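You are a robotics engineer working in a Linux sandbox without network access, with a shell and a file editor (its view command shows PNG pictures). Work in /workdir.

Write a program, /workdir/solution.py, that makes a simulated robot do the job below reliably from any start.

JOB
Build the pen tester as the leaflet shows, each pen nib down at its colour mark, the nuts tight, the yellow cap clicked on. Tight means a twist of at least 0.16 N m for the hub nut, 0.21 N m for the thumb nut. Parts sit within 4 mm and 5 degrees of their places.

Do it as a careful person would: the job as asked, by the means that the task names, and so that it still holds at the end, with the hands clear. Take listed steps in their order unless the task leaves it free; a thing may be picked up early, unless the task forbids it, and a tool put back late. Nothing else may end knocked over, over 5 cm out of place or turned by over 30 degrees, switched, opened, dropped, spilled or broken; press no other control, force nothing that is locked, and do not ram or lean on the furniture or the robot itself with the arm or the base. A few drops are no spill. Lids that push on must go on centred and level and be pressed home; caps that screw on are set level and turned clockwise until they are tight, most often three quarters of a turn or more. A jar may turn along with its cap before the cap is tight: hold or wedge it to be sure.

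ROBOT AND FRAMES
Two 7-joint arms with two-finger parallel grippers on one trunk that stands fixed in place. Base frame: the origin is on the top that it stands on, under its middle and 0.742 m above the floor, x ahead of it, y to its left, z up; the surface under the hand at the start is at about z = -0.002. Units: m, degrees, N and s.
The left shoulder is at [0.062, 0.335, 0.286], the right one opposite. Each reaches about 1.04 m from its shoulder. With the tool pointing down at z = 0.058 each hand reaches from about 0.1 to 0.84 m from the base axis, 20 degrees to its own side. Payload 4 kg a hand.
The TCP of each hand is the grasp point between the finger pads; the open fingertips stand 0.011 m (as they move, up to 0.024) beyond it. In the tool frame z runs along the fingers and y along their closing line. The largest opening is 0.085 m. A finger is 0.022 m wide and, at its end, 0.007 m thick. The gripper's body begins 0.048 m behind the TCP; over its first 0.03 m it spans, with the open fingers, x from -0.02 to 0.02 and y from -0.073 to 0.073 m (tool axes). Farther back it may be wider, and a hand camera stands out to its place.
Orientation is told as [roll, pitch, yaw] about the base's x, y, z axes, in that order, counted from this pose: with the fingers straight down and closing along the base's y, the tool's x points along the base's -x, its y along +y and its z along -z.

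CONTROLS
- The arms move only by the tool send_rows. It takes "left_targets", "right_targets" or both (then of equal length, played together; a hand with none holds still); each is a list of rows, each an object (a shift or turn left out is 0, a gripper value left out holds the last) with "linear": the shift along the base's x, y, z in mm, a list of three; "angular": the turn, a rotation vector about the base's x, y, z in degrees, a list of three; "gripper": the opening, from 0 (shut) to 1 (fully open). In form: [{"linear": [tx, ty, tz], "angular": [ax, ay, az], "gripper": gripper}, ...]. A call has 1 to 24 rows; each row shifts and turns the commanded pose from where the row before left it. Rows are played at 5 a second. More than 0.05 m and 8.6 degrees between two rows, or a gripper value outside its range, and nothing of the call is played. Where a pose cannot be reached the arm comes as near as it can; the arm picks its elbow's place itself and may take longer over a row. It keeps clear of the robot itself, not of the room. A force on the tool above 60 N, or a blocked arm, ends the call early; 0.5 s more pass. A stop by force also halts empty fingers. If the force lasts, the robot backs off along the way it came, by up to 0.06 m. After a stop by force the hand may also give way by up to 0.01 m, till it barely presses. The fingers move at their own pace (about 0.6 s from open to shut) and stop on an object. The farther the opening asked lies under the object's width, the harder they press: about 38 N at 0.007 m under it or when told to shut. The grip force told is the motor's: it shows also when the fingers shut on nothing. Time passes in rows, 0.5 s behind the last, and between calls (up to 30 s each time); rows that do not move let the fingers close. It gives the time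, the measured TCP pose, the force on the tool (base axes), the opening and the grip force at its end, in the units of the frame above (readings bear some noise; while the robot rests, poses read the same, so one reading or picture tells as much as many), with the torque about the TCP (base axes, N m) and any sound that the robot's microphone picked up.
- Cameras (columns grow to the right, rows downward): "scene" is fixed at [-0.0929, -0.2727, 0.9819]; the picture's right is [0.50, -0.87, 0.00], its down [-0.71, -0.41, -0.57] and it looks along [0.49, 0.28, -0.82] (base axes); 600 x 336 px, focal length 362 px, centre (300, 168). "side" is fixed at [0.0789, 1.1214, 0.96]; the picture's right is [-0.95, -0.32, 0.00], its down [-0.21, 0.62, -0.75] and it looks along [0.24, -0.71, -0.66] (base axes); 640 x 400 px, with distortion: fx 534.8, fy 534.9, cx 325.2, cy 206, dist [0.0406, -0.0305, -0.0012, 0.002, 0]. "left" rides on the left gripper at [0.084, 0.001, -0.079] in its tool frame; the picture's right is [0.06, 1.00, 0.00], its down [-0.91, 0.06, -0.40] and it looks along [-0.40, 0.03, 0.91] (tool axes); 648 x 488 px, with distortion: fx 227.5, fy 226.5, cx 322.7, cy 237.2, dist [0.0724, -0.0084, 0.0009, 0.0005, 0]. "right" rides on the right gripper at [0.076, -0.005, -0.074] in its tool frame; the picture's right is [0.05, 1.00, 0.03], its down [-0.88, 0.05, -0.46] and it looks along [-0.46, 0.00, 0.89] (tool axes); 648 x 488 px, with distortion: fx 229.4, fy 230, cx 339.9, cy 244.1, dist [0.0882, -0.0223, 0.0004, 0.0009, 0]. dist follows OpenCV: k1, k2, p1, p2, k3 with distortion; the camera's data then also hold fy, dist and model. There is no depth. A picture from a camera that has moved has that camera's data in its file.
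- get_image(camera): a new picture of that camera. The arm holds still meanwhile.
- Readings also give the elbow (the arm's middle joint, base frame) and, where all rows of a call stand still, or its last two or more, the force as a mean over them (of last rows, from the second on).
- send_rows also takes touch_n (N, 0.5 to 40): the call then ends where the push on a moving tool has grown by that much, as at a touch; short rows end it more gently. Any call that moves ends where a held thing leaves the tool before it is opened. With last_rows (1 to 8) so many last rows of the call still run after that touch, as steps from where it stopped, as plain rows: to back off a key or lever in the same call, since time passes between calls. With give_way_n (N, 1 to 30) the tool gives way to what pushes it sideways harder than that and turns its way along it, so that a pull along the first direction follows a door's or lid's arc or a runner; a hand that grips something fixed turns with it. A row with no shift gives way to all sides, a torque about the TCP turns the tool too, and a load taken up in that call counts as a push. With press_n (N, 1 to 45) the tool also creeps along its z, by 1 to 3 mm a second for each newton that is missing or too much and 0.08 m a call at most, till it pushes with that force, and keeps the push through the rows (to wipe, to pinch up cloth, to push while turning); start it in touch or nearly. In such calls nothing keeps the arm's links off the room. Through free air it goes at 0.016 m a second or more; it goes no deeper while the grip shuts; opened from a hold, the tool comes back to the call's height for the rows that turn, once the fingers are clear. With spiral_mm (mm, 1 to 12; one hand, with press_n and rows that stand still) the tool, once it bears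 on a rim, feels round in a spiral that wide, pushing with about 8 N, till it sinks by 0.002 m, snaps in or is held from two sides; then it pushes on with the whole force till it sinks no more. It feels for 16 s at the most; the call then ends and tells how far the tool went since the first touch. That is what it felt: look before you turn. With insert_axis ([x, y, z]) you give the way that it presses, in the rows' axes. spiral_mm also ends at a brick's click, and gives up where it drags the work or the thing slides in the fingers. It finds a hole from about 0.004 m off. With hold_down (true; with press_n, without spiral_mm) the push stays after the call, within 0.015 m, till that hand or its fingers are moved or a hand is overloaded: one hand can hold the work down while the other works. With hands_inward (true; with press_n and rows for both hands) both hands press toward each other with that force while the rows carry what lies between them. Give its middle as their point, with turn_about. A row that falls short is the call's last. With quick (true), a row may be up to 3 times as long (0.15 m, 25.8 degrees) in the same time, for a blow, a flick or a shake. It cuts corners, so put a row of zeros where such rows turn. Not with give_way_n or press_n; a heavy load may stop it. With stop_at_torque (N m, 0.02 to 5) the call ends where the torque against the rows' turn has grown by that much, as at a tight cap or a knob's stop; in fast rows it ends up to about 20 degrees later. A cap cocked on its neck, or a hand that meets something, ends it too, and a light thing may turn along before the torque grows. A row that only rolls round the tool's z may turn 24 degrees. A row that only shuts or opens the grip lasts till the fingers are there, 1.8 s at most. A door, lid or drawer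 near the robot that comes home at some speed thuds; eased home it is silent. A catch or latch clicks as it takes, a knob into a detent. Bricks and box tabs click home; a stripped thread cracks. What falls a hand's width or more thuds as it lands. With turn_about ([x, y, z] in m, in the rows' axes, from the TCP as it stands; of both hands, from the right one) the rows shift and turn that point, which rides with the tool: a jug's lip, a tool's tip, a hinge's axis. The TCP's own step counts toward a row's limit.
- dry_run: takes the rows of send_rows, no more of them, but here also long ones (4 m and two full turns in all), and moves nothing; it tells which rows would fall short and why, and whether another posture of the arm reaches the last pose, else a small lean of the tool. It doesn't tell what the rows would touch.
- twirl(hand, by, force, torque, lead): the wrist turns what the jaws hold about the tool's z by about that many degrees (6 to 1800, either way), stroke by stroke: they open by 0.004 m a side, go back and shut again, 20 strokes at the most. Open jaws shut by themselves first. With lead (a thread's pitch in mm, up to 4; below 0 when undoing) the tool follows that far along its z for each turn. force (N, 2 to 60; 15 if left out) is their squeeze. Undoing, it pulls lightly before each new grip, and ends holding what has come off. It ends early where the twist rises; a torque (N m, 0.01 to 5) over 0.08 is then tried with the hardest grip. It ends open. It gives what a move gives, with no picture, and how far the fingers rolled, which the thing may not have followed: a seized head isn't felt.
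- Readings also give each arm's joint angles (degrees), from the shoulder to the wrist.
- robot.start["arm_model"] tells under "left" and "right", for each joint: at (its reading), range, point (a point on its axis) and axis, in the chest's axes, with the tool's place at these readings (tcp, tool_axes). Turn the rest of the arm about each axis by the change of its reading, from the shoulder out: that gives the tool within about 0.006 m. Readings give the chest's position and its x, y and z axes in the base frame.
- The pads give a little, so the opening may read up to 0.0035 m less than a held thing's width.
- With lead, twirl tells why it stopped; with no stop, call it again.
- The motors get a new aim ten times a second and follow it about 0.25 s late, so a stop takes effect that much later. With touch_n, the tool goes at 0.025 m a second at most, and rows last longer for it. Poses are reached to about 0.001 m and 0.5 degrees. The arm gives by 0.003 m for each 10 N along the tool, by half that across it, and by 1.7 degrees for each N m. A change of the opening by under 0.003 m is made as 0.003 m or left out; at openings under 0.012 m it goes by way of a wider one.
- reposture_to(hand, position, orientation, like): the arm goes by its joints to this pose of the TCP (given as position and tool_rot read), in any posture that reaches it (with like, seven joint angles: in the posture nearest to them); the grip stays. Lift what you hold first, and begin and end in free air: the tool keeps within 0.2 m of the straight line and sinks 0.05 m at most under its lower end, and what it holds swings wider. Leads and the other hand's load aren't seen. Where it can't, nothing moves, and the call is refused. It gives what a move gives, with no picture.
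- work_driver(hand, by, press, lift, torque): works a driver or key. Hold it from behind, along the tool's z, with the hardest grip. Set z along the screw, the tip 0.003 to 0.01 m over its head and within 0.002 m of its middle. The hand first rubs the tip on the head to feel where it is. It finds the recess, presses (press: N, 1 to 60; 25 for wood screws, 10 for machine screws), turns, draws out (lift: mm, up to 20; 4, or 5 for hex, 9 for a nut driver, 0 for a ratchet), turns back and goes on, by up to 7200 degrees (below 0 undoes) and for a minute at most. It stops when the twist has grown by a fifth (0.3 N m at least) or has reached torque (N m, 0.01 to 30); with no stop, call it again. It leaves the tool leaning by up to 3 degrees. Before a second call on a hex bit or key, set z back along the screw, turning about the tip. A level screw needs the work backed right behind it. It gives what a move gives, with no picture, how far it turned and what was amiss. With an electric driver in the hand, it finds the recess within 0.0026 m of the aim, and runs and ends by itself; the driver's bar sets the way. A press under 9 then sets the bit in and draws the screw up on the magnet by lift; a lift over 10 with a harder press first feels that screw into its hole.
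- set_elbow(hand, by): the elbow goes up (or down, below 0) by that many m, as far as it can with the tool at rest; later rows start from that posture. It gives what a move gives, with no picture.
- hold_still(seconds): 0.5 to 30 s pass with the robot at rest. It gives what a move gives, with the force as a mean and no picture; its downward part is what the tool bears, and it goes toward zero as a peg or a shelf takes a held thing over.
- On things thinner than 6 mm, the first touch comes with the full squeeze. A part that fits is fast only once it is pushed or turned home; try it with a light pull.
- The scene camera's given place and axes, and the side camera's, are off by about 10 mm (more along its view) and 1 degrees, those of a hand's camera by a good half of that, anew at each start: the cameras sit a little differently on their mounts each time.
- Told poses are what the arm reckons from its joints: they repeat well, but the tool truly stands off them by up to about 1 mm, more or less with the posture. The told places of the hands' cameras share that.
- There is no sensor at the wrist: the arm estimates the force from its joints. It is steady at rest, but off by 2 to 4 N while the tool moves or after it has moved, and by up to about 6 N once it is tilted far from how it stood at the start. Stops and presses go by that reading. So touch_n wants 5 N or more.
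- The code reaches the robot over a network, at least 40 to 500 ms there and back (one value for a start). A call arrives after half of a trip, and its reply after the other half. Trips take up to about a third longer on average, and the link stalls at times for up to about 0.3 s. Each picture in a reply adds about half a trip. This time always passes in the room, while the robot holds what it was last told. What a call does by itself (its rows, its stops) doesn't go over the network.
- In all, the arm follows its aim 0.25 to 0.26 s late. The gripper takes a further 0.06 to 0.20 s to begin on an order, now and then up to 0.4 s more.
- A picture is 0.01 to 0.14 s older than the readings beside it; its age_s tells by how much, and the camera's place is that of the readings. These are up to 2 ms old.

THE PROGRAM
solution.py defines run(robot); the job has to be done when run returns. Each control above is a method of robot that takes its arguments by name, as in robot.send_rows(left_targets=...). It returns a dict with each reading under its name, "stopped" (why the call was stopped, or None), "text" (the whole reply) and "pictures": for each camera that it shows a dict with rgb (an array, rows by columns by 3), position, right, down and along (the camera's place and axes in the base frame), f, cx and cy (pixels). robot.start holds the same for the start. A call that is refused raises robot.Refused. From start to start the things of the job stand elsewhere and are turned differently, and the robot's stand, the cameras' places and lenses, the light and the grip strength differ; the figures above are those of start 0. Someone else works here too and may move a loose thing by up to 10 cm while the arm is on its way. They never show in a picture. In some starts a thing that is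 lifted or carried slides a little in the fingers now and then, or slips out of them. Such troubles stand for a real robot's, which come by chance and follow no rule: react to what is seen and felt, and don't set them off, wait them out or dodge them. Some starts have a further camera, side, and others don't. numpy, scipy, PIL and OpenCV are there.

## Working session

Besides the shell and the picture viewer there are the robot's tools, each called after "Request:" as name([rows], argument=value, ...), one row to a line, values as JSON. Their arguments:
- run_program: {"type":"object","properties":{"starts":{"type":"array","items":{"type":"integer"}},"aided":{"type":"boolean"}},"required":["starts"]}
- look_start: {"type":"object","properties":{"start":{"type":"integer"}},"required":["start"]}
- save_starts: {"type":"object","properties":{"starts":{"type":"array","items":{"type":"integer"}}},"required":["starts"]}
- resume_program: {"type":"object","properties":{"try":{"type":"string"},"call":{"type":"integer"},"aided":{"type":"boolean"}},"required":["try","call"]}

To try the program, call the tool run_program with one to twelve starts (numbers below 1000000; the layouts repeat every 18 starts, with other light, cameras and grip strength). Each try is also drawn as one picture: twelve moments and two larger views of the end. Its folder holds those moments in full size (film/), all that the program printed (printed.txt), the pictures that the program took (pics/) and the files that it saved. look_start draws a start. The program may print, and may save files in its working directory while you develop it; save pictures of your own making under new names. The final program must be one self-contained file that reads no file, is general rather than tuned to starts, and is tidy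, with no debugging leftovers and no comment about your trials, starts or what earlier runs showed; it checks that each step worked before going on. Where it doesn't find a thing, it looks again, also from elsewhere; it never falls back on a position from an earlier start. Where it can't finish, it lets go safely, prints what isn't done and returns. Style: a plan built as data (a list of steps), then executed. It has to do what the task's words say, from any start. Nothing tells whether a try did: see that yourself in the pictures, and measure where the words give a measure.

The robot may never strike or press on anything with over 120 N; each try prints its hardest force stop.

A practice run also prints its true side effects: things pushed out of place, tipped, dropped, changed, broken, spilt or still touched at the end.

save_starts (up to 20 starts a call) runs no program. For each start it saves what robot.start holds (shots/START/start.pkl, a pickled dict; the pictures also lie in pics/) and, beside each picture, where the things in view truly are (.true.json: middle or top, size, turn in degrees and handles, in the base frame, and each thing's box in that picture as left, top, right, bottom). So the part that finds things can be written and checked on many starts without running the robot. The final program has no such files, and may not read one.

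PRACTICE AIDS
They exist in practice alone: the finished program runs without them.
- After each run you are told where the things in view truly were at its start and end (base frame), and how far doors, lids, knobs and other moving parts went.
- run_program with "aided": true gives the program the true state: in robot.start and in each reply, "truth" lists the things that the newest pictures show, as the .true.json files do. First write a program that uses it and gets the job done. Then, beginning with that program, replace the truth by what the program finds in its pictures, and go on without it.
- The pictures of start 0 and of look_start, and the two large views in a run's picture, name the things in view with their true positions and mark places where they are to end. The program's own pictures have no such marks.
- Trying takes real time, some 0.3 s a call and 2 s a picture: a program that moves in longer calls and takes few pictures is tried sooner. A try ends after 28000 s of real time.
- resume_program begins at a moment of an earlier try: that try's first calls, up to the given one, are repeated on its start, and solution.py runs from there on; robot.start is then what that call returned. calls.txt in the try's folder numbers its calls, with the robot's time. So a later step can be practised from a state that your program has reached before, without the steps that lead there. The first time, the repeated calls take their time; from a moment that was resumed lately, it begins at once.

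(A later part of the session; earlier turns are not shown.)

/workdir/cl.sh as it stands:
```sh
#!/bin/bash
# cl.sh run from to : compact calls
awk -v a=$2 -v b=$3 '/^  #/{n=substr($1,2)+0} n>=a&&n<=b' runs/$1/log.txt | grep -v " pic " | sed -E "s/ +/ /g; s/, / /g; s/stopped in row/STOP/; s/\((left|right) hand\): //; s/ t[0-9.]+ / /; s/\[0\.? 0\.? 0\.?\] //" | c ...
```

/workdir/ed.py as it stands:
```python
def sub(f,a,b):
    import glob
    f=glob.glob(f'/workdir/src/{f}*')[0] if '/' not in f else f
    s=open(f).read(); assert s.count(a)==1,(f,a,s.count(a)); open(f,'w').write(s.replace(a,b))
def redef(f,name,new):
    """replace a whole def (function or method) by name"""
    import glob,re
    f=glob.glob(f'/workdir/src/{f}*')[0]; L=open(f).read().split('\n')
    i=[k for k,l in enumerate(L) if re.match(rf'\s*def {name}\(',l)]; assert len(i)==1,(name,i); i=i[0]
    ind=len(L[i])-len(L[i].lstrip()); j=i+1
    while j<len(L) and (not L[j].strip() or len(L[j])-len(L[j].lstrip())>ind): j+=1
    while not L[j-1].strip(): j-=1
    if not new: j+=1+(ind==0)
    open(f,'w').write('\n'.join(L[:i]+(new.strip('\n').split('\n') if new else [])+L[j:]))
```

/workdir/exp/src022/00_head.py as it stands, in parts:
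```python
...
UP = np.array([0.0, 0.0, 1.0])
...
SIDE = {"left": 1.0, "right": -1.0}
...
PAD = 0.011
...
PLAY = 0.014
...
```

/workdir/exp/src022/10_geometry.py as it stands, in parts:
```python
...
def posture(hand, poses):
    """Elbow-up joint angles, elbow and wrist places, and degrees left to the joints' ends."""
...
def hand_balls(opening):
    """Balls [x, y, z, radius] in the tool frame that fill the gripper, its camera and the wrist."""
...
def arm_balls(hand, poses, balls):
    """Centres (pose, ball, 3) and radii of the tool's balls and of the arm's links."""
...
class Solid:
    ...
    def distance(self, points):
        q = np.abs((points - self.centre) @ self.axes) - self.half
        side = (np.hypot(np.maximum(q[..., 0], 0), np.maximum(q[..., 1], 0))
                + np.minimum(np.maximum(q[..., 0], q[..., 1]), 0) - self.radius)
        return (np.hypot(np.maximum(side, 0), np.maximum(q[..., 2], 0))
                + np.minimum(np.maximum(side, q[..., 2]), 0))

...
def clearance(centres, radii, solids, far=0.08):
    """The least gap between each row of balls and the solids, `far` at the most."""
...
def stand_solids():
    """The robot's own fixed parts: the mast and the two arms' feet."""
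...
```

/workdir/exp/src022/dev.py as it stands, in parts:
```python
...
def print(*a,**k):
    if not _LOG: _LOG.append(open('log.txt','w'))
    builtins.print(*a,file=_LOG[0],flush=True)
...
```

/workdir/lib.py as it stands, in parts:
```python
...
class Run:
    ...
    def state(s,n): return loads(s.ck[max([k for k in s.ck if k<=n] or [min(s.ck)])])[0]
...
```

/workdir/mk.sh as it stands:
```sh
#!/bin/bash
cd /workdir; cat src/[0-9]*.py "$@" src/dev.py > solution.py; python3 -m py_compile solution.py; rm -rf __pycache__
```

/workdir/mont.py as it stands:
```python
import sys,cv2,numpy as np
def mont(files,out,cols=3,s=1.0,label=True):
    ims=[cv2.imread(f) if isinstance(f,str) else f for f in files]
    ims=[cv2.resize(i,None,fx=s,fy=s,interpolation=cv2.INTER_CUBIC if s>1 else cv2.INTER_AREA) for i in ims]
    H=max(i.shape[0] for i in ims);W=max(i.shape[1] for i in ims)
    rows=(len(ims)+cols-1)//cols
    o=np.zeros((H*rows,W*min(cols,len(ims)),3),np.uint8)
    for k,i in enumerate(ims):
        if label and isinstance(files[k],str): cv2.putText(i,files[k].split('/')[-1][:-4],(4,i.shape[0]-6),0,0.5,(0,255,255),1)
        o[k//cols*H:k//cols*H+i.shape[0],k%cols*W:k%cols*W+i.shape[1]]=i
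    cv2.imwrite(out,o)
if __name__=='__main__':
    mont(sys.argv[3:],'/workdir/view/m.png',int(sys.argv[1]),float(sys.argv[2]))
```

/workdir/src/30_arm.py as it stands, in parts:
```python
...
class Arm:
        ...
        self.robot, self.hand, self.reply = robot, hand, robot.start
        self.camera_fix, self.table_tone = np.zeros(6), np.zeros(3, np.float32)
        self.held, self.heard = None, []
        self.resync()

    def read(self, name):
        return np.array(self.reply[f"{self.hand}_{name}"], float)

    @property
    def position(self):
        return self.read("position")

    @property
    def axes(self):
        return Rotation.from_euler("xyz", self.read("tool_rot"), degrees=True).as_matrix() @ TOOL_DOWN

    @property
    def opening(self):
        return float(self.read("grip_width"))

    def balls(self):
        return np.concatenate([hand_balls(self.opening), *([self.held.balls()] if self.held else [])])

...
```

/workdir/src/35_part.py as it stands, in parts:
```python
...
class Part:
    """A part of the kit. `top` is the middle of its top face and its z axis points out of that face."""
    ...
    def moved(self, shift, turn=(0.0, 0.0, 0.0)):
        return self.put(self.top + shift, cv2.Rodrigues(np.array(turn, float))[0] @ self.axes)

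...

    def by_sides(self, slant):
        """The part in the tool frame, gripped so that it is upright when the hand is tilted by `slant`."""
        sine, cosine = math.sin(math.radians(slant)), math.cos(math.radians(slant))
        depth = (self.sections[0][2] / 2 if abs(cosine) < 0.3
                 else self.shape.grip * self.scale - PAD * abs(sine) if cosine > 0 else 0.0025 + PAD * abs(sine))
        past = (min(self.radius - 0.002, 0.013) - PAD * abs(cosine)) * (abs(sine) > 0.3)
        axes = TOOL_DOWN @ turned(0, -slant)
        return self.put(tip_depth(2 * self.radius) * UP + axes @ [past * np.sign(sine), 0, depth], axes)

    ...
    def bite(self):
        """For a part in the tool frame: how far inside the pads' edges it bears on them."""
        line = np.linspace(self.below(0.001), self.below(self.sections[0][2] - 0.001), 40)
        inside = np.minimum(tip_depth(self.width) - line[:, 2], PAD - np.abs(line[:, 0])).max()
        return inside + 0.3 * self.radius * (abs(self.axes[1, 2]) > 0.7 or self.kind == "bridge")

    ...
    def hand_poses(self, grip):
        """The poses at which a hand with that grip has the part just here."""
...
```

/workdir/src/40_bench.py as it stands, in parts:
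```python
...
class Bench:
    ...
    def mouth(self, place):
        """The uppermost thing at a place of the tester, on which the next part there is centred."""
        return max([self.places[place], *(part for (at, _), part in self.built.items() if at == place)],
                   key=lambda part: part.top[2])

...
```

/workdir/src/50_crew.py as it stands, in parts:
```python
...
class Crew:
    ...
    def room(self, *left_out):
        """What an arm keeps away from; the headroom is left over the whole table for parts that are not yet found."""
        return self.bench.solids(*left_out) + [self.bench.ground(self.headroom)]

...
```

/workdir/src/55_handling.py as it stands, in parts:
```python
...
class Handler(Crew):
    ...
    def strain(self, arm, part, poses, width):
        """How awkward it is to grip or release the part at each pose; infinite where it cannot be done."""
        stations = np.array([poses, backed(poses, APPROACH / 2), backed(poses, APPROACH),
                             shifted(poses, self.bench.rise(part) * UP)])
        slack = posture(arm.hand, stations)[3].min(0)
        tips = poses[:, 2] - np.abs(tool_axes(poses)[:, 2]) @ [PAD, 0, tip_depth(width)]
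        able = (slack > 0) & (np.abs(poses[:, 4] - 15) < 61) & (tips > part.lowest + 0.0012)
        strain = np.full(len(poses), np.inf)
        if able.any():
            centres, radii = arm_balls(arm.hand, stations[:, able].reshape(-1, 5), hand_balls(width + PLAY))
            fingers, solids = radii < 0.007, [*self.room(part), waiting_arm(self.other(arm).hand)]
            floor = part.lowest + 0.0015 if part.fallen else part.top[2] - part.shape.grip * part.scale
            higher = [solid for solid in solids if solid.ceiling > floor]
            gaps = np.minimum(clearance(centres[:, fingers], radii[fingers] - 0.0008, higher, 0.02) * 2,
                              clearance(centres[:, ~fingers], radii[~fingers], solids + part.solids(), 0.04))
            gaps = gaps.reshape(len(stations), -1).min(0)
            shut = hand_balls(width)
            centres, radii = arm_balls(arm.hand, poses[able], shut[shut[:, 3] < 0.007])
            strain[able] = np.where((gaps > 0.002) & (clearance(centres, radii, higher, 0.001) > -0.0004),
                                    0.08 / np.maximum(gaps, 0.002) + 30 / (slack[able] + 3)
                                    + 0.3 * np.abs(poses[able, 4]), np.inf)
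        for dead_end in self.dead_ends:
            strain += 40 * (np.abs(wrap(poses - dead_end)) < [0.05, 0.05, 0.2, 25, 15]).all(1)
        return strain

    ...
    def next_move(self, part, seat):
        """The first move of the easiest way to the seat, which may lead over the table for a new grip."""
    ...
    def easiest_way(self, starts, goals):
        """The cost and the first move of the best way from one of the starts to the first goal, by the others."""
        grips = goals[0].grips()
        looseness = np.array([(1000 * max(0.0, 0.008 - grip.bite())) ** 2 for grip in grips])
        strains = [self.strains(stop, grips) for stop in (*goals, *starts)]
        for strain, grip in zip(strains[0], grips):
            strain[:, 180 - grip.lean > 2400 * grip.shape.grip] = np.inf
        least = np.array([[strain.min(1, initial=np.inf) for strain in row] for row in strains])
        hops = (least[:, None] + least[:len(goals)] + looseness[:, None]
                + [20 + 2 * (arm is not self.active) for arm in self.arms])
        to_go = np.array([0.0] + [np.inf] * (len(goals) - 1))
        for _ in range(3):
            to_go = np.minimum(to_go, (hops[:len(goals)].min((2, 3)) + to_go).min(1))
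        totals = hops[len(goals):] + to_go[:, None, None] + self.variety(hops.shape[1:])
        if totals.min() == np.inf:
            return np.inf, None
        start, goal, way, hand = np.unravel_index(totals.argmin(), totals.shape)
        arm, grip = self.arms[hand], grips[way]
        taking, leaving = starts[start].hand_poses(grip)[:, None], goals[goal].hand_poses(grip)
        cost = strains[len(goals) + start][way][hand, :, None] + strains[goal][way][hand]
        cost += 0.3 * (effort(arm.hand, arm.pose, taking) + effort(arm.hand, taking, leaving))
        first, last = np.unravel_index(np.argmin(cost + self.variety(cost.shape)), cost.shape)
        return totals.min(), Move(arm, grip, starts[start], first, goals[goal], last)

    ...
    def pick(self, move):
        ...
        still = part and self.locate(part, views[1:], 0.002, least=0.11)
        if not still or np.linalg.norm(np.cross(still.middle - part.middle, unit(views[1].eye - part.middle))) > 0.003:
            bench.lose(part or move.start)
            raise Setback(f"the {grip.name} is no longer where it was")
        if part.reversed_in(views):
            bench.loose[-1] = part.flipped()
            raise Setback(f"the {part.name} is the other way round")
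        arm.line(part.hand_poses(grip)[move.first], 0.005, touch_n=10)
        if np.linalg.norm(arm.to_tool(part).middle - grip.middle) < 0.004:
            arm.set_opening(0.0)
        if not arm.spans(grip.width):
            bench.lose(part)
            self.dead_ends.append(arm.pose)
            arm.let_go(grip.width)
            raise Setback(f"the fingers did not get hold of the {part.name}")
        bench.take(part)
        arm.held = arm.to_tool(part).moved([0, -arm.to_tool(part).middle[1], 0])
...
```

```bash
cd /workdir && python3 - <<'E'
from ed import *
sub('35','''        depth = (self.sections[0][2] / 2 if abs(cosine) < 0.3
                 else self.shape.grip * self.scale - PAD * abs(sine) if cosine > 0 else 0.0025 + PAD * abs(sine))
''','''        reach = self.shape.grip * self.scale * (2 if self.kind == "bush" and abs(slant) > self.seat_slant else 1)
        depth = (self.sections[0][2] / 2 if abs(cosine) < 0.3
                 else reach - PAD * abs(sine) if cosine > 0 else 0.0025 + PAD * abs(sine))
''')
sub('35','''    def by_sides(self, slant):
''','''    @property
    def seat_slant(self):
        """How far the hand may be tilted when it fits the part."""
        return 2400 * self.shape.grip

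    def by_sides(self, slant):
''')
sub('55','''180 - grip.lean > 2400 * grip.shape.grip''','''180 - grip.lean > grip.seat_slant''')
sub('55','''            floor = part.lowest + 0.0015 if part.fallen else part.top[2] - part.shape.grip * part.scale
''','''            free = part.fallen or part.lowest < self.bench.level + 0.003
            floor = part.lowest + 0.0015 if free else part.top[2] - part.shape.grip * part.scale
''')
sub('55','''grip.middle) < 0.004:''','''grip.middle) < np.clip(0.4 * grip.bite(), 0.002, 0.004):''')
E
cat > t31.py <<'E'
from lib import *
d,n,name,place=sys.argv[1:5]
R=Run(d); b=R.state(int(n)); B=b.bench; b.dead_ends=[]
m=B.mouth(place); seat=Part(name,B.scale,[*m.top[:2],B.origin[2]],B.axes); seat=B.seat=seat.moved((seat.shape.seat*B.scale+seat.shape.proud)*UP)
p=[p for p in B.loose if p.name==name][0]; print(p.middle,p.lean)
for i in range(3):
    mv=b.next_move(p,seat)
    if not mv: break
    P=mv.start.hand_poses(mv.grip)[mv.first]
    print(mv.arm.hand,P,round(mv.grip.lean),'bite',round(1000*mv.grip.bite(),1),mv.goal.hand_poses(mv.grip)[mv.last],posture(mv.arm.hand,P)[0].round(),clearance(*arm_balls(mv.arm.hand,P,hand_balls(mv.grip.width+PLAY)),stand_solids()[:5]+stand_solids()[5::3]))
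    b.dead_ends.append(P)
E
python3 t31.py 023_start94 610 bush "red mark"; python3 t31.py 023_start94 631 bush "red mark"
```

```text
[0.1358 0.3773 0.0128] 0.0
   move total 65.9
right [  0.1415   0.3752   0.0474 160.     -15.    ] 165 bite 3.8 [  0.341    0.0541   0.1431 101.3239 -15.    ] [ 77.  69.   0.  37. -16.  73. -92.] [0.0054]
   move total 75.0
right [  0.144    0.3743   0.0398 160.     -30.    ] 150 bite 9.2 [   0.1417    0.1748    0.0398 -170.      -30.    ] [ 71.  71.   0.  40. -32.  71. -79.] [0.0096]
   move total 79.6
right [  0.1452   0.3739   0.0395 -20.      35.    ] 145 bite 8.9 [  0.1429   0.1716   0.0395 -10.      35.    ] [ 69.  72.   0.  40. -37.  72. 105.] [0.0101]
[0.1242 0.3689 0.0096] 80.00000000003662
   move total inf
```

```bash
cd /workdir && python3 - <<'E'
from ed import *
sub('55','''np.array([(1000 * max(0.0, 0.008 - grip.bite())) ** 2 for grip in grips])''','''np.array([(1400 * max(0.0, 0.008 - grip.bite())) ** 2 for grip in grips])''')
E
python3 t31.py 023_start94 610 bush "red mark" | sed -n 2,3p; python3 - <<'E'
from lib import *
R=Run('023_start94'); b=R.state(631); B=b.bench
p=[p for p in B.loose if p.name=='bush'][0]; print(p.yaw,p.top,p.lowest,B.level)
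S=b.room(p)
for sl in (90,100,105,110,120,130,140,150,-100,-105,-120,-135,-150):
    g=p.by_sides(sl)
    for P in p.hand_poses(g):
        if abs(P[4])>80: continue
        for h in SIDE:
            q,_,_,s=posture(h,P)
            if s<-15: continue
            c,r=arm_balls(h,P,hand_balls(g.width+PLAY)); G=np.array([x.distance(c[0])-r for x in S]); i,j=np.unravel_index(G.argmin(),G.shape)
            print(sl,h,P[3:].round(),q.round().astype(int),'slack',round(s),'bite',round(1000*g.bite(),1),'gap',round(1000*G.min(),1),S[i].centre.round(2),j)
E
```

```text
   move total 74.6
right [  0.1415   0.3763   0.0398 170.     -20.    ] 160 bite 9.9 [  0.2743   0.2027   0.0399   0.     -20.    ] [ 75.  75.   0.  28. -20.  80. -81.] [0.0121]
-134.7700567235825 [0.1127 0.3573 0.0125] -0.003876891326760044 -0.0038158943296647332
100 left [45. 20.] [ -39   38    0  158  -26    5 -159] slack -14 bite 10.9 gap -46.9 [0.06 0.33 0.17] 47
105 left [45. 25.] [ -40   39    0  153  -10   13 -175] slack -9 bite 10.3 gap -35.9 [0.06 0.33 0.17] 47
110 left [45. 30.] [ -41   41    0  147   -6   22 -178] slack -10 bite 4.1 gap -16.5 [0.06 0.33 0.17] 47
120 left [45. 40.] [ -42   47    0  138   -4   35 -179] slack -11 bite 4.6 gap -0.0 [0.06 0.33 0.  ] 1
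130 left [45. 50.] [ -42   54    0  129   -3   47 -180] slack -12 bite 2.9 gap -0.0 [0.06 0.33 0.  ] 1
140 left [45. 60.] [ -42   61    0  121   -3   57 -180] slack -12 bite 2.1 gap -0.2 [0.06 0.33 0.  ] 1
150 left [45. 70.] [ -42   69    0  114   -3   67 -180] slack -12 bite 2.2 gap -5.2 [ 0.  0. -1.] 19
-100 left [-135.  -20.] [-39  38   0 158 -26   5  21] slack -14 bite 10.9 gap -8.8 [0.06 0.33 0.17] 40
-105 left [-135.  -25.] [-40  39   0 153 -10  13   5] slack -9 bite 10.3 gap -2.9 [0.06 0.33 0.  ] 24
-120 left [-135.  -40.] [-42  47   0 138  -4  35   1] slack 6 bite 4.6 gap -0.0 [0.06 0.33 0.  ] 23
-135 left [-135.  -55.] [-42  58   0 125  -3  52   0] slack 18 bite 2.4 gap -12.2 [ 0.  0. -1.] 47
-150 left [-135.  -70.] [-42  69   0 114  -3  67   0] slack 30 bite 2.2 gap -48.3 [ 0.  0. -1.] 47
```

```bash
cd /workdir && ./mk.sh && rm -rf runs/01[3-9]_*/film runs/00*/film; echo ok
```

```text
ok
```

Request:
run_program(starts=[94,22,66,96,97,98,63,64,70], aided=true)

```text
start 94: the program ran to its end; ended at 1691 s after 844 calls; force stops 0; side effects: none; picture: runs/024_start94/film.png
truly, at the start (base frame, m): drive wheel middle [0.552, 0.447, 0.009], turned 89.0 degrees; thrust bearing middle [0.558, -0.219, 0.002], turned 138.0 degrees; test plate middle [0.113, 0.174, 0.008], turned -74.0 degrees; pillar middle [0.484, -0.093, 0.033], turned 80.0 degrees; pillar middle [0.527, -0.497, 0.033], turned -168.0 degrees; pen bridge middle [0.317, -0.334, 0.002], turned -81.0 degrees; guide bush middle [0.482, -0.397, 0.013], turned 162.0 degrees; test pen middle [0.405, 0.321, 0.069], turned -79.0 degrees; pen weight middle [0.176, -0.235, 0.008], turned -138.0 degrees; guide bush middle [0.136, 0.378, 0.013], turned 45.0 degrees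; test pen middle [0.415, 0.268, 0.069], turned -79.0 degrees; pen weight middle [0.659, -0.364, 0.008], turned 146.0 degrees; guide bush middle [0.543, -0.321, 0.013], turned -55.0 degrees; test pen middle [0.394, 0.373, 0.069], turned -79.0 degrees; pen weight middle [0.243, 0.27, 0.008], turned 95.0 degrees; shaft cap middle [0.45, -0.242, 0.004], turned 157.0 degrees
truly, at the end (base frame, m): drive wheel middle [0.303, -0.11, 0.043], turned -41.0 degrees; thrust bearing middle [0.354, -0.014, 0.037], turned 66.0 degrees; test plate middle [0.354, -0.014, 0.054], turned -143.0 degrees; pillar middle [0.33, 0.105, 0.067], turned 52.0 degrees; pillar middle [0.378, -0.134, 0.067], turned -108.0 degrees; pen bridge middle [0.354, -0.015, 0.11], turned -79.0 degrees; guide bush middle [0.347, 0.024, 0.109], turned 163.0 degrees; pen weight middle [0.364, -0.071, 0.181], turned -87.0 degrees; guide bush middle [0.339, 0.06, 0.109], turned -173.0 degrees; test pen middle [0.347, 0.024, 0.115], turned -88.0 degrees; pen weight middle [0.341, 0.06, 0.181], turned -99.0 degrees; guide bush middle [0.366, -0.071, 0.109], turned -52.0 degrees; test pen middle [0.365, -0.071, 0.115], turned -168.0 degrees; pen weight middle [0.347, 0.026, 0.18], turned 67.0 degrees; shaft cap middle [0.304, -0.11, 0.065], turned 179.0 degrees; hub nut middle [0.354, -0.014, 0.073], turned 67.0 degrees
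#109 fit bearing at the spindle: the bearing slipped out of the fingers
#141 fit bearing at the spindle: the bearing slipped out of the fingers
BUILT
real 1778 cpu 125

start 22: the program ran to its end; ended at 1741 s after 831 calls; force stops 0; side effects: none; picture: runs/024_start22/film.png
truly, at the start (base frame, m): drive wheel middle [0.552, 0.447, 0.009], turned 89.0 degrees; thrust bearing middle [0.558, -0.219, 0.002], turned 138.0 degrees; test plate middle [0.113, 0.174, 0.008], turned -74.0 degrees; pillar middle [0.484, -0.093, 0.033], turned 80.0 degrees; pillar middle [0.527, -0.497, 0.033], turned -168.0 degrees; pen bridge middle [0.317, -0.334, 0.002], turned -81.0 degrees; guide bush middle [0.482, -0.397, 0.013], turned 162.0 degrees; test pen middle [0.405, 0.321, 0.069], turned -79.0 degrees; pen weight middle [0.176, -0.235, 0.008], turned -138.0 degrees; guide bush middle [0.136, 0.378, 0.013], turned 45.0 degrees; test pen middle [0.415, 0.268, 0.069], turned -79.0 degrees; pen weight middle [0.659, -0.364, 0.008], turned 146.0 degrees; guide bush middle [0.543, -0.321, 0.013], turned -55.0 degrees; test pen middle [0.394, 0.373, 0.069], turned -79.0 degrees; pen weight middle [0.243, 0.27, 0.008], turned 95.0 degrees; shaft cap middle [0.45, -0.242, 0.004], turned 157.0 degrees
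truly, at the end (base frame, m): drive wheel middle [0.304, -0.11, 0.043], turned -50.0 degrees; thrust bearing middle [0.354, -0.014, 0.037], turned 180.0 degrees; test plate middle [0.354, -0.014, 0.054], turned -103.0 degrees; pillar middle [0.331, 0.106, 0.067], turned 131.0 degrees; pillar middle [0.378, -0.134, 0.067], turned -67.0 degrees; pen bridge middle [0.355, -0.014, 0.11], turned -79.0 degrees; guide bush middle [0.347, 0.024, 0.109], turned -155.0 degrees; test pen middle [0.341, 0.061, 0.115], turned -107.0 degrees; pen weight middle [0.365, -0.069, 0.181], turned -97.0 degrees; guide bush middle [0.34, 0.061, 0.109], turned 116.0 degrees; test pen middle [0.347, 0.025, 0.115], turned -148.0 degrees; pen weight middle [0.341, 0.061, 0.181], turned -140.0 degrees; guide bush middle [0.366, -0.07, 0.109], turned -34.0 degrees; test pen middle [0.366, -0.07, 0.115], turned 163.0 degrees; pen weight middle [0.347, 0.027, 0.18], turned 76.0 degrees; shaft cap middle [0.304, -0.11, 0.065], turned -151.0 degrees
#804 fit weight at the red mark: the fingers did not get hold of the weight
BUILT
real 1851 cpu 133

start 66: the program ran to its end; ended at 1725 s after 793 calls; force stops 0; side effects: none; picture: runs/024_start66/film.png
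truly, at the start (base frame, m): drive wheel middle [0.352, 0.566, 0.011], turned 179.0 degrees; thrust bearing middle [0.501, -0.13, 0.004], turned 2.0 degrees; test plate middle [0.268, 0.289, 0.01], turned 115.0 degrees; pillar middle [0.398, -0.288, 0.034], turned -111.0 degrees; pillar middle [0.501, -0.4, 0.034], turned -3.0 degrees; pen bridge middle [0.152, -0.01, 0.004], turned 96.0 degrees; guide bush middle [0.415, -0.144, 0.014], turned 3.0 degrees; test pen middle [0.398, 0.379, 0.068], turned -80.0 degrees; pen weight middle [0.156, -0.243, 0.01], turned -99.0 degrees; guide bush middle [0.472, 0.482, 0.014], turned 141.0 degrees; test pen middle [0.407, 0.328, 0.068], turned -80.0 degrees; pen weight middle [0.385, -0.393, 0.01], turned -42.0 degrees; guide bush middle [0.033, -0.249, 0.014], turned -158.0 degrees; test pen middle [0.389, 0.43, 0.068], turned -80.0 degrees; pen weight middle [0.19, 0.419, 0.01], turned 65.0 degrees; hub nut middle [0.236, -0.488, 0.005], turned -155.0 degrees
truly, at the end (base frame, m): drive wheel middle [0.289, -0.046, 0.044], turned 29.0 degrees; thrust bearing middle [0.34, 0.046, 0.037], turned 12.0 degrees; test plate middle [0.34, 0.045, 0.054], turned 55.0 degrees; pillar middle [0.32, 0.162, 0.067], turned -99.0 degrees; pillar middle [0.36, -0.071, 0.067], turned 7.0 degrees; pen bridge middle [0.34, 0.046, 0.108], turned -80.0 degrees; guide bush middle [0.349, -0.009, 0.107], turned 46.0 degrees; test pen middle [0.328, 0.119, 0.113], turned -79.0 degrees; pen weight middle [0.348, -0.011, 0.177], turned 52.0 degrees; guide bush middle [0.328, 0.119, 0.107], turned 81.0 degrees; test pen middle [0.334, 0.084, 0.113], turned -130.0 degrees; pen weight middle [0.328, 0.12, 0.177], turned 47.0 degrees;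 guide bush middle [0.334, 0.083, 0.107], turned -6.0 degrees; test pen middle [0.349, -0.01, 0.113], turned -175.0 degrees; pen weight middle [0.336, 0.084, 0.177], turned 75.0 degrees; shaft cap middle [0.289, -0.046, 0.064], turned -67.0 degrees
#680 fit weight at the green mark: the weight slipped out of the fingers
BUILT
real 1783 cpu 146

start 96: the program ran to its end; ended at 1342 s after 685 calls; force stops 0; side effects: none; picture: runs/024_start96/film.png
truly, at the start (base frame, m): drive wheel middle [0.541, -0.032, 0.008], turned -72.0 degrees; thrust bearing middle [0.453, -0.158, 0.001], turned -9.0 degrees; test plate middle [0.07, 0.523, 0.007], turned 6.0 degrees; pillar middle [0.359, -0.099, 0.032], turned 14.0 degrees; pillar middle [0.409, -0.247, 0.032], turned 112.0 degrees; pen bridge middle [0.156, 0.01, 0.001], turned -108.0 degrees; guide bush middle [0.277, 0.057, 0.012], turned 48.0 degrees; test pen middle [0.502, 0.587, 0.066], turned -95.0 degrees; pen weight middle [0.37, 0.739, 0.007], turned 127.0 degrees; guide bush middle [0.295, 0.669, 0.012], turned 115.0 degrees; test pen middle [0.497, 0.534, 0.066], turned -95.0 degrees; pen weight middle [0.454, 0.103, 0.007], turned 115.0 degrees; guide bush middle [0.224, 0.386, 0.012], turned -180.0 degrees; test pen middle [0.507, 0.639, 0.066], turned -95.0 degrees; pen weight middle [0.363, -0.206, 0.007], turned -94.0 degrees; shaft cap middle [0.265, 0.422, 0.003], turned 93.0 degrees
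truly, at the end (base frame, m): drive wheel middle [0.282, 0.203, 0.042], turned -67.0 degrees; thrust bearing middle [0.357, 0.279, 0.035], turned -23.0 degrees; test plate middle [0.357, 0.279, 0.052], turned -79.0 degrees; pillar middle [0.368, 0.399, 0.065], turned 149.0 degrees; pillar middle [0.346, 0.16, 0.065], turned -163.0 degrees; pen bridge middle [0.357, 0.28, 0.107], turned -95.0 degrees; guide bush middle [0.36, 0.318, 0.106], turned 78.0 degrees; test pen middle [0.364, 0.353, 0.112], turned -119.0 degrees; pen weight middle [0.359, 0.317, 0.176], turned 60.0 degrees; guide bush middle [0.364, 0.354, 0.106], turned 42.0 degrees; test pen middle [0.36, 0.318, 0.112], turned -150.0 degrees; pen weight middle [0.351, 0.222, 0.176], turned 94.0 degrees; guide bush middle [0.351, 0.223, 0.106], turned 160.0 degrees; test pen middle [0.351, 0.223, 0.112], turned 179.0 degrees; pen weight middle [0.364, 0.353, 0.176], turned -53.0 degrees; shaft cap middle [0.283, 0.204, 0.063], turned 30.0 degrees
#309 fit bridge at the spindle: the bridge slipped out of the fingers
#546 fit bush at the red mark: the bush slipped out of the fingers
BUILT
real 1497 cpu 120

start 97: the program ran to its end; ended at 1577 s after 759 calls; force stops 0; side effects: none; picture: runs/024_start97/film.png
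truly, at the start (base frame, m): drive wheel middle [0.468, 0.088, 0.013], turned 165.0 degrees; thrust bearing middle [0.206, -0.445, 0.005], turned -178.0 degrees; test plate middle [0.26, 0.309, 0.012], turned 93.0 degrees; pillar middle [0.516, -0.18, 0.038], turned 33.0 degrees; pillar middle [0.426, -0.202, 0.038], turned -30.0 degrees; pen bridge middle [0.095, -0.205, 0.005], turned -12.0 degrees; guide bush middle [0.461, 0.161, 0.017], turned 136.0 degrees; test pen middle [0.447, 0.354, 0.076], turned -92.0 degrees; pen weight middle [0.581, 0.382, 0.012], turned -114.0 degrees; guide bush middle [0.08, 0.509, 0.017], turned -129.0 degrees; test pen middle [0.445, 0.296, 0.076], turned -92.0 degrees; pen weight middle [0.464, -0.099, 0.012], turned 49.0 degrees; guide bush middle [0.105, 0.017, 0.017], turned -124.0 degrees; test pen middle [0.449, 0.411, 0.076], turned -92.0 degrees; pen weight middle [0.426, -0.454, 0.012], turned 159.0 degrees; shaft cap middle [0.402, -0.303, 0.007], turned 154.0 degrees
truly, at the end (base frame, m): drive wheel middle [0.248, -0.049, 0.049], turned -167.0 degrees; thrust bearing middle [0.323, 0.039, 0.042], turned -139.0 degrees; test plate middle [0.323, 0.039, 0.061], turned 31.0 degrees; pillar middle [0.32, -0.091, 0.075], turned 61.0 degrees; pillar middle [0.327, 0.169, 0.075], turned 19.0 degrees; pen bridge middle [0.324, 0.039, 0.12], turned -92.0 degrees; guide bush middle [0.322, -0.023, 0.119], turned 85.0 degrees; test pen middle [0.326, 0.119, 0.126], turned -94.0 degrees; pen weight middle [0.327, 0.079, 0.195], turned -115.0 degrees; guide bush middle [0.326, 0.12, 0.119], turned 58.0 degrees; test pen middle [0.326, 0.08, 0.126], turned -123.0 degrees; pen weight middle [0.322, -0.021, 0.195], turned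 18.0 degrees; guide bush middle [0.325, 0.08, 0.119], turned -116.0 degrees; test pen middle [0.322, -0.022, 0.126], turned 146.0 degrees; pen weight middle [0.326, 0.118, 0.195], turned -53.0 degrees; shaft cap middle [0.248, -0.049, 0.072], turned 172.0 degrees
#316 fit pillar at the left stud: the fingers did not get hold of the pillar
BUILT
real 1790 cpu 187

start 98: the program ran to its end; ended at 444 s after 200 calls; force stops 0; side effects: none; picture: runs/024_start98/film.png
truly, at the start (base frame, m): drive wheel middle [0.172, 0.766, 0.008], turned -82.0 degrees; thrust bearing middle [0.495, 0.062, 0.001], turned -91.0 degrees; test plate middle [0.095, 0.584, 0.007], turned -142.0 degrees; pillar middle [0.319, -0.04, 0.033], turned -81.0 degrees; pillar middle [0.399, -0.147, 0.033], turned 150.0 degrees; pen bridge middle [0.22, -0.019, 0.001], turned -79.0 degrees; guide bush middle [0.287, 0.65, 0.012], turned -166.0 degrees; test pen middle [0.364, 0.633, 0.07], turned -84.0 degrees; pen weight middle [0.253, 0.098, 0.007], turned 93.0 degrees; guide bush middle [0.292, 0.488, 0.012], turned 163.0 degrees; test pen middle [0.373, 0.578, 0.07], turned -84.0 degrees; pen weight middle [0.167, 0.16, 0.007], turned -164.0 degrees; guide bush middle [0.06, -0.07, 0.012], turned -142.0 degrees; test pen middle [0.358, 0.689, 0.07], turned -84.0 degrees; pen weight middle [0.358, 0.078, 0.007], turned -124.0 degrees; shaft cap middle [0.118, -0.013, 0.003], turned 54.0 degrees
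truly, at the end (base frame, m): drive wheel middle [0.22, 0.209, 0.043], turned -9.0 degrees; thrust bearing middle [0.282, 0.303, 0.036], turned -66.0 degrees; test plate middle [0.095, 0.584, 0.007], turned -142.0 degrees; pillar middle [0.319, -0.04, 0.033], turned -81.0 degrees; pillar middle [0.399, -0.147, 0.033], turned 150.0 degrees; pen bridge middle [0.22, -0.019, 0.001], turned -79.0 degrees; guide bush middle [0.287, 0.65, 0.012], turned -166.0 degrees; test pen middle [0.364, 0.633, 0.07], turned -84.0 degrees; pen weight middle [0.253, 0.098, 0.007], turned 93.0 degrees; guide bush middle [0.292, 0.488, 0.012], turned 163.0 degrees; test pen middle [0.373, 0.578, 0.07], turned -84.0 degrees; pen weight middle [0.167, 0.16, 0.007], turned -164.0 degrees; guide bush middle [0.06, -0.07, 0.012], turned -142.0 degrees; test pen middle [0.358, 0.689, 0.07], turned -84.0 degrees; pen weight middle [0.358, 0.078, 0.007], turned -124.0 degrees; shaft cap middle [0.118, -0.013, 0.003], turned 54.0 degrees
#135 fit wheel at the shaft: the wheel slipped out of the fingers
#177 fit plate at the spindle: the arm was stopped on its way
#178 fit plate at the spindle: send_rows was refused: row 1 steps farther than a row can; nothing moved
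#179 fit plate at the spindle: send_rows was refused: row 1 steps farther than a row can; nothing moved
#180 fit plate at the spindle: send_rows was refused: row 1 steps farther than a row can; nothing moved
#181 fit plate at the spindle: send_rows was refused: row 1 steps farther than a row can; nothing moved
#182 fit plate at the spindle: send_rows was refused: row 1 steps farther than a row can; nothing moved
#183 fit plate at the spindle: send_rows was refused: row 1 steps farther than a row can; nothing moved
#184 fit plate at the spindle: send_rows was refused: row 1 steps farther than a row can; nothing moved
#185 fit plate at the spindle: send_rows was refused: row 1 steps farther than a row can; nothing moved
#186 fit plate at the spindle: send_rows was refused: row 1 steps farther than a row can; nothing moved
#187 fit plate at the spindle: send_rows was refused: row 1 steps farther than a row can; nothing moved
#188 fit plate at the spindle: send_rows was refused: row 1 steps farther than a row can; nothing moved
#189 withdraw: send_rows was refused: row 1 steps farther than a row can; nothing moved
#190 withdraw: send_rows was refused: row 1 steps farther than a row can; nothing moved
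#191 withdraw: send_rows was refused: row 1 steps farther than a row can; nothing moved
#192 withdraw: send_rows was refused: row 1 steps farther than a row can; nothing moved
#193 withdraw: send_rows was refused: row 1 steps farther than a row can; nothing moved
#194 withdraw: send_rows was refused: row 1 steps farther than a row can; nothing moved
#195 withdraw: send_rows was refused: row 1 steps farther than a row can; nothing moved
#196 withdraw: send_rows was refused: row 1 steps farther than a row can; nothing moved
#197 withdraw: send_rows was refused: row 1 steps farther than a row can; nothing moved
#198 withdraw: send_rows was refused: row 1 steps farther than a row can; nothing moved
#199 withdraw: send_rows was refused: row 1 steps farther than a row can; nothing moved
#200 withdraw: send_rows was refused: row 1 steps farther than a row can; nothing moved
real 682 cpu 100

start 63: the program ran to its end; ended at 1675 s after 738 calls; force stops 0; side effects: none; picture: runs/024_start63/film.png
truly, at the start (base frame, m): drive wheel middle [0.797, 0.64, 0.01], turned 153.0 degrees; thrust bearing middle [0.19, -0.053, 0.003], turned 109.0 degrees; test plate middle [0.482, 0.53, 0.009], turned -16.0 degrees; pillar middle [0.295, -0.064, 0.036], turned 121.0 degrees; pillar middle [0.336, -0.239, 0.036], turned -125.0 degrees; pen bridge middle [0.219, 0.186, 0.003], turned -126.0 degrees; guide bush middle [0.37, 0.042, 0.015], turned -19.0 degrees; test pen middle [0.765, 0.362, 0.074], turned -136.0 degrees; pen weight middle [0.41, -0.021, 0.009], turned -76.0 degrees; guide bush middle [0.217, -0.121, 0.015], turned -147.0 degrees; test pen middle [0.724, 0.322, 0.074], turned -136.0 degrees; pen weight middle [0.28, -0.008, 0.009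], turned 169.0 degrees; guide bush middle [0.797, 0.491, 0.015], turned -84.0 degrees; test pen middle [0.807, 0.403, 0.074], turned -136.0 degrees; pen weight middle [0.109, -0.165, 0.009], turned 161.0 degrees; shaft cap middle [0.633, 0.41, 0.005], turned 136.0 degrees
truly, at the end (base frame, m): drive wheel middle [0.339, 0.213, 0.047], turned -3.0 degrees; thrust bearing middle [0.455, 0.223, 0.04], turned 143.0 degrees; test plate middle [0.455, 0.224, 0.059], turned -61.0 degrees; pillar middle [0.549, 0.314, 0.073], turned 127.0 degrees; pillar middle [0.362, 0.132, 0.073], turned -71.0 degrees; pen bridge middle [0.455, 0.224, 0.118], turned -136.0 degrees; guide bush middle [0.411, 0.18, 0.117], turned -16.0 degrees; test pen middle [0.515, 0.281, 0.124], turned -99.0 degrees; pen weight middle [0.41, 0.18, 0.195], turned -53.0 degrees; guide bush middle [0.486, 0.253, 0.117], turned -112.0 degrees; test pen middle [0.486, 0.253, 0.124], turned -152.0 degrees; pen weight middle [0.487, 0.251, 0.195], turned 171.0 degrees; guide bush middle [0.514, 0.281, 0.117], turned -50.0 degrees; test pen middle [0.41, 0.18, 0.124], turned -111.0 degrees; pen weight middle [0.515, 0.279, 0.194], turned -95.0 degrees; shaft cap middle [0.339, 0.213, 0.07], turned 141.0 degrees
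#534 fit bush at the green mark: the bush is no longer where it was
#589 fit bush at the red mark: the fingers did not get hold of the bush
BUILT
real 1892 cpu 140

start 64: the program ran to its end; ended at 1801 s after 826 calls; force stops 0; side effects: none; picture: runs/024_start64/film.png
truly, at the start (base frame, m): drive wheel middle [0.184, 0.382, 0.009], turned 140.0 degrees; thrust bearing middle [0.439, -0.316, 0.002], turned 172.0 degrees; test plate middle [0.241, 0.208, 0.008], turned 117.0 degrees; pillar middle [0.398, -0.373, 0.032], turned -135.0 degrees; pillar middle [0.399, -0.281, 0.032], turned 113.0 degrees; pen bridge middle [0.134, -0.537, 0.002], turned 105.0 degrees; guide bush middle [0.259, -0.34, 0.013], turned 168.0 degrees; test pen middle [0.447, 0.225, 0.066], turned -91.0 degrees; pen weight middle [0.332, -0.444, 0.008], turned -113.0 degrees; guide bush middle [0.188, 0.004, 0.013], turned -176.0 degrees; test pen middle [0.446, 0.173, 0.066], turned -91.0 degrees; pen weight middle [0.613, 0.271, 0.008], turned -101.0 degrees; guide bush middle [0.315, 0.352, 0.013], turned -95.0 degrees; test pen middle [0.448, 0.279, 0.066], turned -91.0 degrees; pen weight middle [0.468, -0.009, 0.008], turned -117.0 degrees; shaft cap middle [0.335, -0.364, 0.004], turned -125.0 degrees
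truly, at the end (base frame, m): drive wheel middle [0.259, -0.17, 0.042], turned 179.0 degrees; thrust bearing middle [0.326, -0.091, 0.035], turned -148.0 degrees; test plate middle [0.326, -0.091, 0.052], turned 66.0 degrees; pillar middle [0.323, -0.208, 0.065], turned -97.0 degrees; pillar middle [0.328, 0.026, 0.065], turned 122.0 degrees; pen bridge middle [0.326, -0.091, 0.105], turned -91.0 degrees; guide bush middle [0.326, -0.054, 0.104], turned -119.0 degrees; test pen middle [0.327, -0.018, 0.111], turned -87.0 degrees; pen weight middle [0.328, -0.055, 0.173], turned -84.0 degrees; guide bush middle [0.325, -0.147, 0.104], turned 163.0 degrees; test pen middle [0.327, -0.055, 0.111], turned -132.0 degrees; pen weight middle [0.327, -0.017, 0.173], turned -174.0 degrees; guide bush middle [0.327, -0.018, 0.104], turned -97.0 degrees; test pen middle [0.325, -0.147, 0.111], turned 177.0 degrees; pen weight middle [0.325, -0.148, 0.173], turned -119.0 degrees; shaft cap middle [0.258, -0.17, 0.062], turned -105.0 degrees
#164 fit plate at the spindle: the plate slipped out of the fingers
#657 fit bush at the blue mark: the fingers did not get hold of the bush
BUILT
real 1901 cpu 137

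start 70: the program ran to its end; ended at 1906 s after 952 calls; force stops 0; side effects: none; picture: runs/024_start70/film.png
truly, at the start (base frame, m): drive wheel middle [0.36, 0.43, 0.006], turned 51.0 degrees; thrust bearing middle [0.135, -0.048, -0.001], turned -10.0 degrees; test plate middle [0.504, 0.65, 0.005], turned 104.0 degrees; pillar middle [0.145, -0.266, 0.03], turned 141.0 degrees; pillar middle [0.334, 0.0, 0.03], turned 13.0 degrees; pen bridge middle [-0.034, 0.107, -0.001], turned 50.0 degrees; guide bush middle [0.073, 0.057, 0.006], turned -125.0 degrees; test pen middle [0.635, 0.296, 0.065], turned -137.0 degrees; pen weight middle [0.24, -0.041, 0.005], turned 163.0 degrees; guide bush middle [0.631, 0.419, 0.01], turned 108.0 degrees; test pen middle [0.595, 0.259, 0.065], turned -137.0 degrees; pen weight middle [0.702, 0.279, 0.005], turned 149.0 degrees; guide bush middle [0.176, -0.089, 0.01], turned -150.0 degrees; test pen middle [0.674, 0.333, 0.065], turned -137.0 degrees; pen weight middle [0.204, 0.248, 0.005], turned 55.0 degrees; shaft cap middle [-0.024, -0.109, 0.001], turned 75.0 degrees
truly, at the end (base frame, m): drive wheel middle [0.214, 0.154, 0.04], turned 4.0 degrees; thrust bearing middle [0.322, 0.162, 0.033], turned 3.0 degrees; test plate middle [0.323, 0.162, 0.051], turned 79.0 degrees; pillar middle [0.233, 0.078, 0.064], turned 105.0 degrees; pillar middle [0.412, 0.246, 0.064], turned 56.0 degrees; pen bridge middle [0.323, 0.163, 0.107], turned -137.0 degrees; guide bush middle [0.351, 0.19, 0.106], turned -71.0 degrees; test pen middle [0.378, 0.216, 0.113], turned 167.0 degrees; pen weight middle [0.352, 0.19, 0.178], turned -174.0 degrees; guide bush middle [0.378, 0.215, 0.106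], turned 65.0 degrees; test pen middle [0.351, 0.19, 0.113], turned 177.0 degrees; pen weight middle [0.377, 0.217, 0.178], turned 71.0 degrees; guide bush middle [0.281, 0.123, 0.106], turned -155.0 degrees; test pen middle [0.281, 0.124, 0.113], turned 144.0 degrees; pen weight middle [0.282, 0.124, 0.178], turned 28.0 degrees; shaft cap middle [0.214, 0.154, 0.062], turned 79.0 degrees
#165 fit plate at the spindle: the plate is no longer where it was
#680 fit bush at the green mark: the bush slipped out of the fingers
BUILT
real 2014 cpu 199
```

```bash
cd /workdir && ./cl.sh 024_start98 168 178 420 | sed -E 's/ -> //'; ./cl.sh 022_start69 750 757 360 | sed -E 's/ -> //'; grep -c "stopped on its way" runs/0{17,18,19,20,21,22,23,24}*/log.txt | grep -v ":0"
```

```text
 grip ('TRUE' [0.8 -0.1 -0.5] 0)
 #169 l 2 [ 0. 0. -7.][0.2228 0.2044 0.1048] [0.0 -14.9 125.4] F[-2.7 -0.5 -0.3] M-0.05 w0.0391 g43.6 q[36 20 -8 133 -172 -42 -176] 
 #170 l 13 [ -0.1 0.3 -43.8] {'touch_n': 8}[0.2227 0.2055 0.0629] [0.1 -14.9 125.9] F[-2.3 -1.3 4.2] M-0.02 w0.0391 g44.4 q[39 27 -4 136 -171 -32 -176] 
 short -0.1
 #171 l 1 [50.9][0.2226 0.2055 0.061] [0.1 -14.9 125.9] F[-3.3 -1.1 -0.3] M-0.11 w0.0517 g0.0 q[39 27 -4 136 -171 -32 -176] 
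 #172 l 4 [ 6.1 -8.3 38.7][0.2286 0.1973 0.1003] [0.1 -14.9 125.9] F[-3.6 0.0 -2.5] M-0.15 w0.0517 g0.1 q[38 21 -5 132 -173 -42 -175] 
 #174 l 5 [-46.9 64.8 30. ][0.1819 0.2621 0.1303] [0.1 -14.7 126.0] F[-1.9 -0.9 -0.1] M-0.05 w0.0517 g0.0 q[34 8 -5 142 -174 -44 -170] 
 #175 reposture_to REFUSED it found no way there; nothing moved
 locate wheel [0.1 0.3 0.4] 0.74
===== Step(action='fit' part='plate' place='spindle') try 0 call 176
 move total 36.1
 MOVE left [ 0.096 0.5853 0.0275 -100. -5. ] 0 [ 0.2851 0.3032 0.0757 175.7255 -5. ] 0
 #177 l reposture_to[0.3291 0.1945 0.1291] [13.9 -16.4 -40.9] F[1.4 3.7 10.5] M-0.11 w0.0528 g0.2 q[29 10 -13 144 -119 -19 -60] ['stopped the arm was blocked (hand on something outside)']
fit plate at the spindle: the arm was stopped on its way
===== Step(action='fit' part='plate' place='spindle') try 1 call 177
 move total 36.5
 MOVE left [ 0.0956 0.5853 0.0275 -90. -5. ] 0 [ 0.285 0.3028 0.0757 165.7255 -5. ] 0
 #178 send_rows REFUSED row 1 steps farther than a row can; nothing moved
fit plate at the spindle: send_rows was refused: row 1 steps farther than a row can; nothing moved
===== Step(action='fit' part='plate' place='spindle') try 2 call 178
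 move total 37.3
 MOVE left [ 0.0942 0.5871 0.0282 -70. -10. ] 0 [ 0.2871 0.3037 0.0763 -174.2745 -10. ] 0
 #750 l 22 [143.3 468.7 132.4][0.4242 0.3691 0.3695] [0.4 -0.4 170.7] F[-1.1 -1.8 -0.2] M-0.06 w0.0358 g0.1 q[18 8 29 88 -4 86 20] 
 #751 l 17 [-299.8 202.4 0. ][0.1245 0.5707 0.3689] [0.2 0.1 -120.7] F[-0.5 -0.1 -0.4] M-0.08 w0.0358 g0.0 q[-10 -17 47 104 12 88 -4] 
 #752 l reposture_to[0.1252 0.5712 0.37] [-0.2 0.2 -120.5] F[-1.2 -0.5 -0.9] M-0.03 w0.0358 g0.0 q[-71 -9 4 103 1 86 15] 
 #753 reposture_to REFUSED it found no way there; nothing moved
 #754 r 19 [ 202. -97.1 -299.6] [40.2][0.195 -0.6241 0.3702] [0.2 0.3 109.3] F[-0.6 -1.0 -0.2] M0.05 w0.0413 g0.0 q[-175 -17 -86 92 163 -89 -161] ['right hand out of reach approached as far as the arm can: row 6 (row 6: joint 1 at its end (1 is at the shoulder); short by 0.02 m and 3.0 degrees)']
fit weight at the red mark: the arm was stopped on its way
===== Step(action='fit' part='weight' place='red mark') try 1 call 754
 move total 27.9
 MOVE right [ 0.3267 -0.7486 0.0254 80. 0. ] 0 [ 0.3008 -0.1431 0.1903 -108.1637 0. ] 0
 #755 r reposture_to[0.1946 -0.6242 0.37] [0.1 0.5 109.1] F[-0.6 -0.1 0.1] M-0.06 w0.0413 g0.1 q[-74 1 -9 94 0 85 -6] 
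 #756 r 17 [ 145.6 -45.7 -299.8] [40.2][0.3403 -0.6697 0.0702] [0.0 0.0 80.3] F[-0.5 0.0 0.2] M-0.03 w0.0413 g0.1 q[-56 36 -8 106 8 38 -56] 
 locate weight [1. 0.8 0. ] 0.28
runs/018_start42/log.txt:1
runs/019_start59/log.txt:2
runs/021_start78/log.txt:1
runs/022_start69/log.txt:1
runs/024_start98/log.txt:1
```

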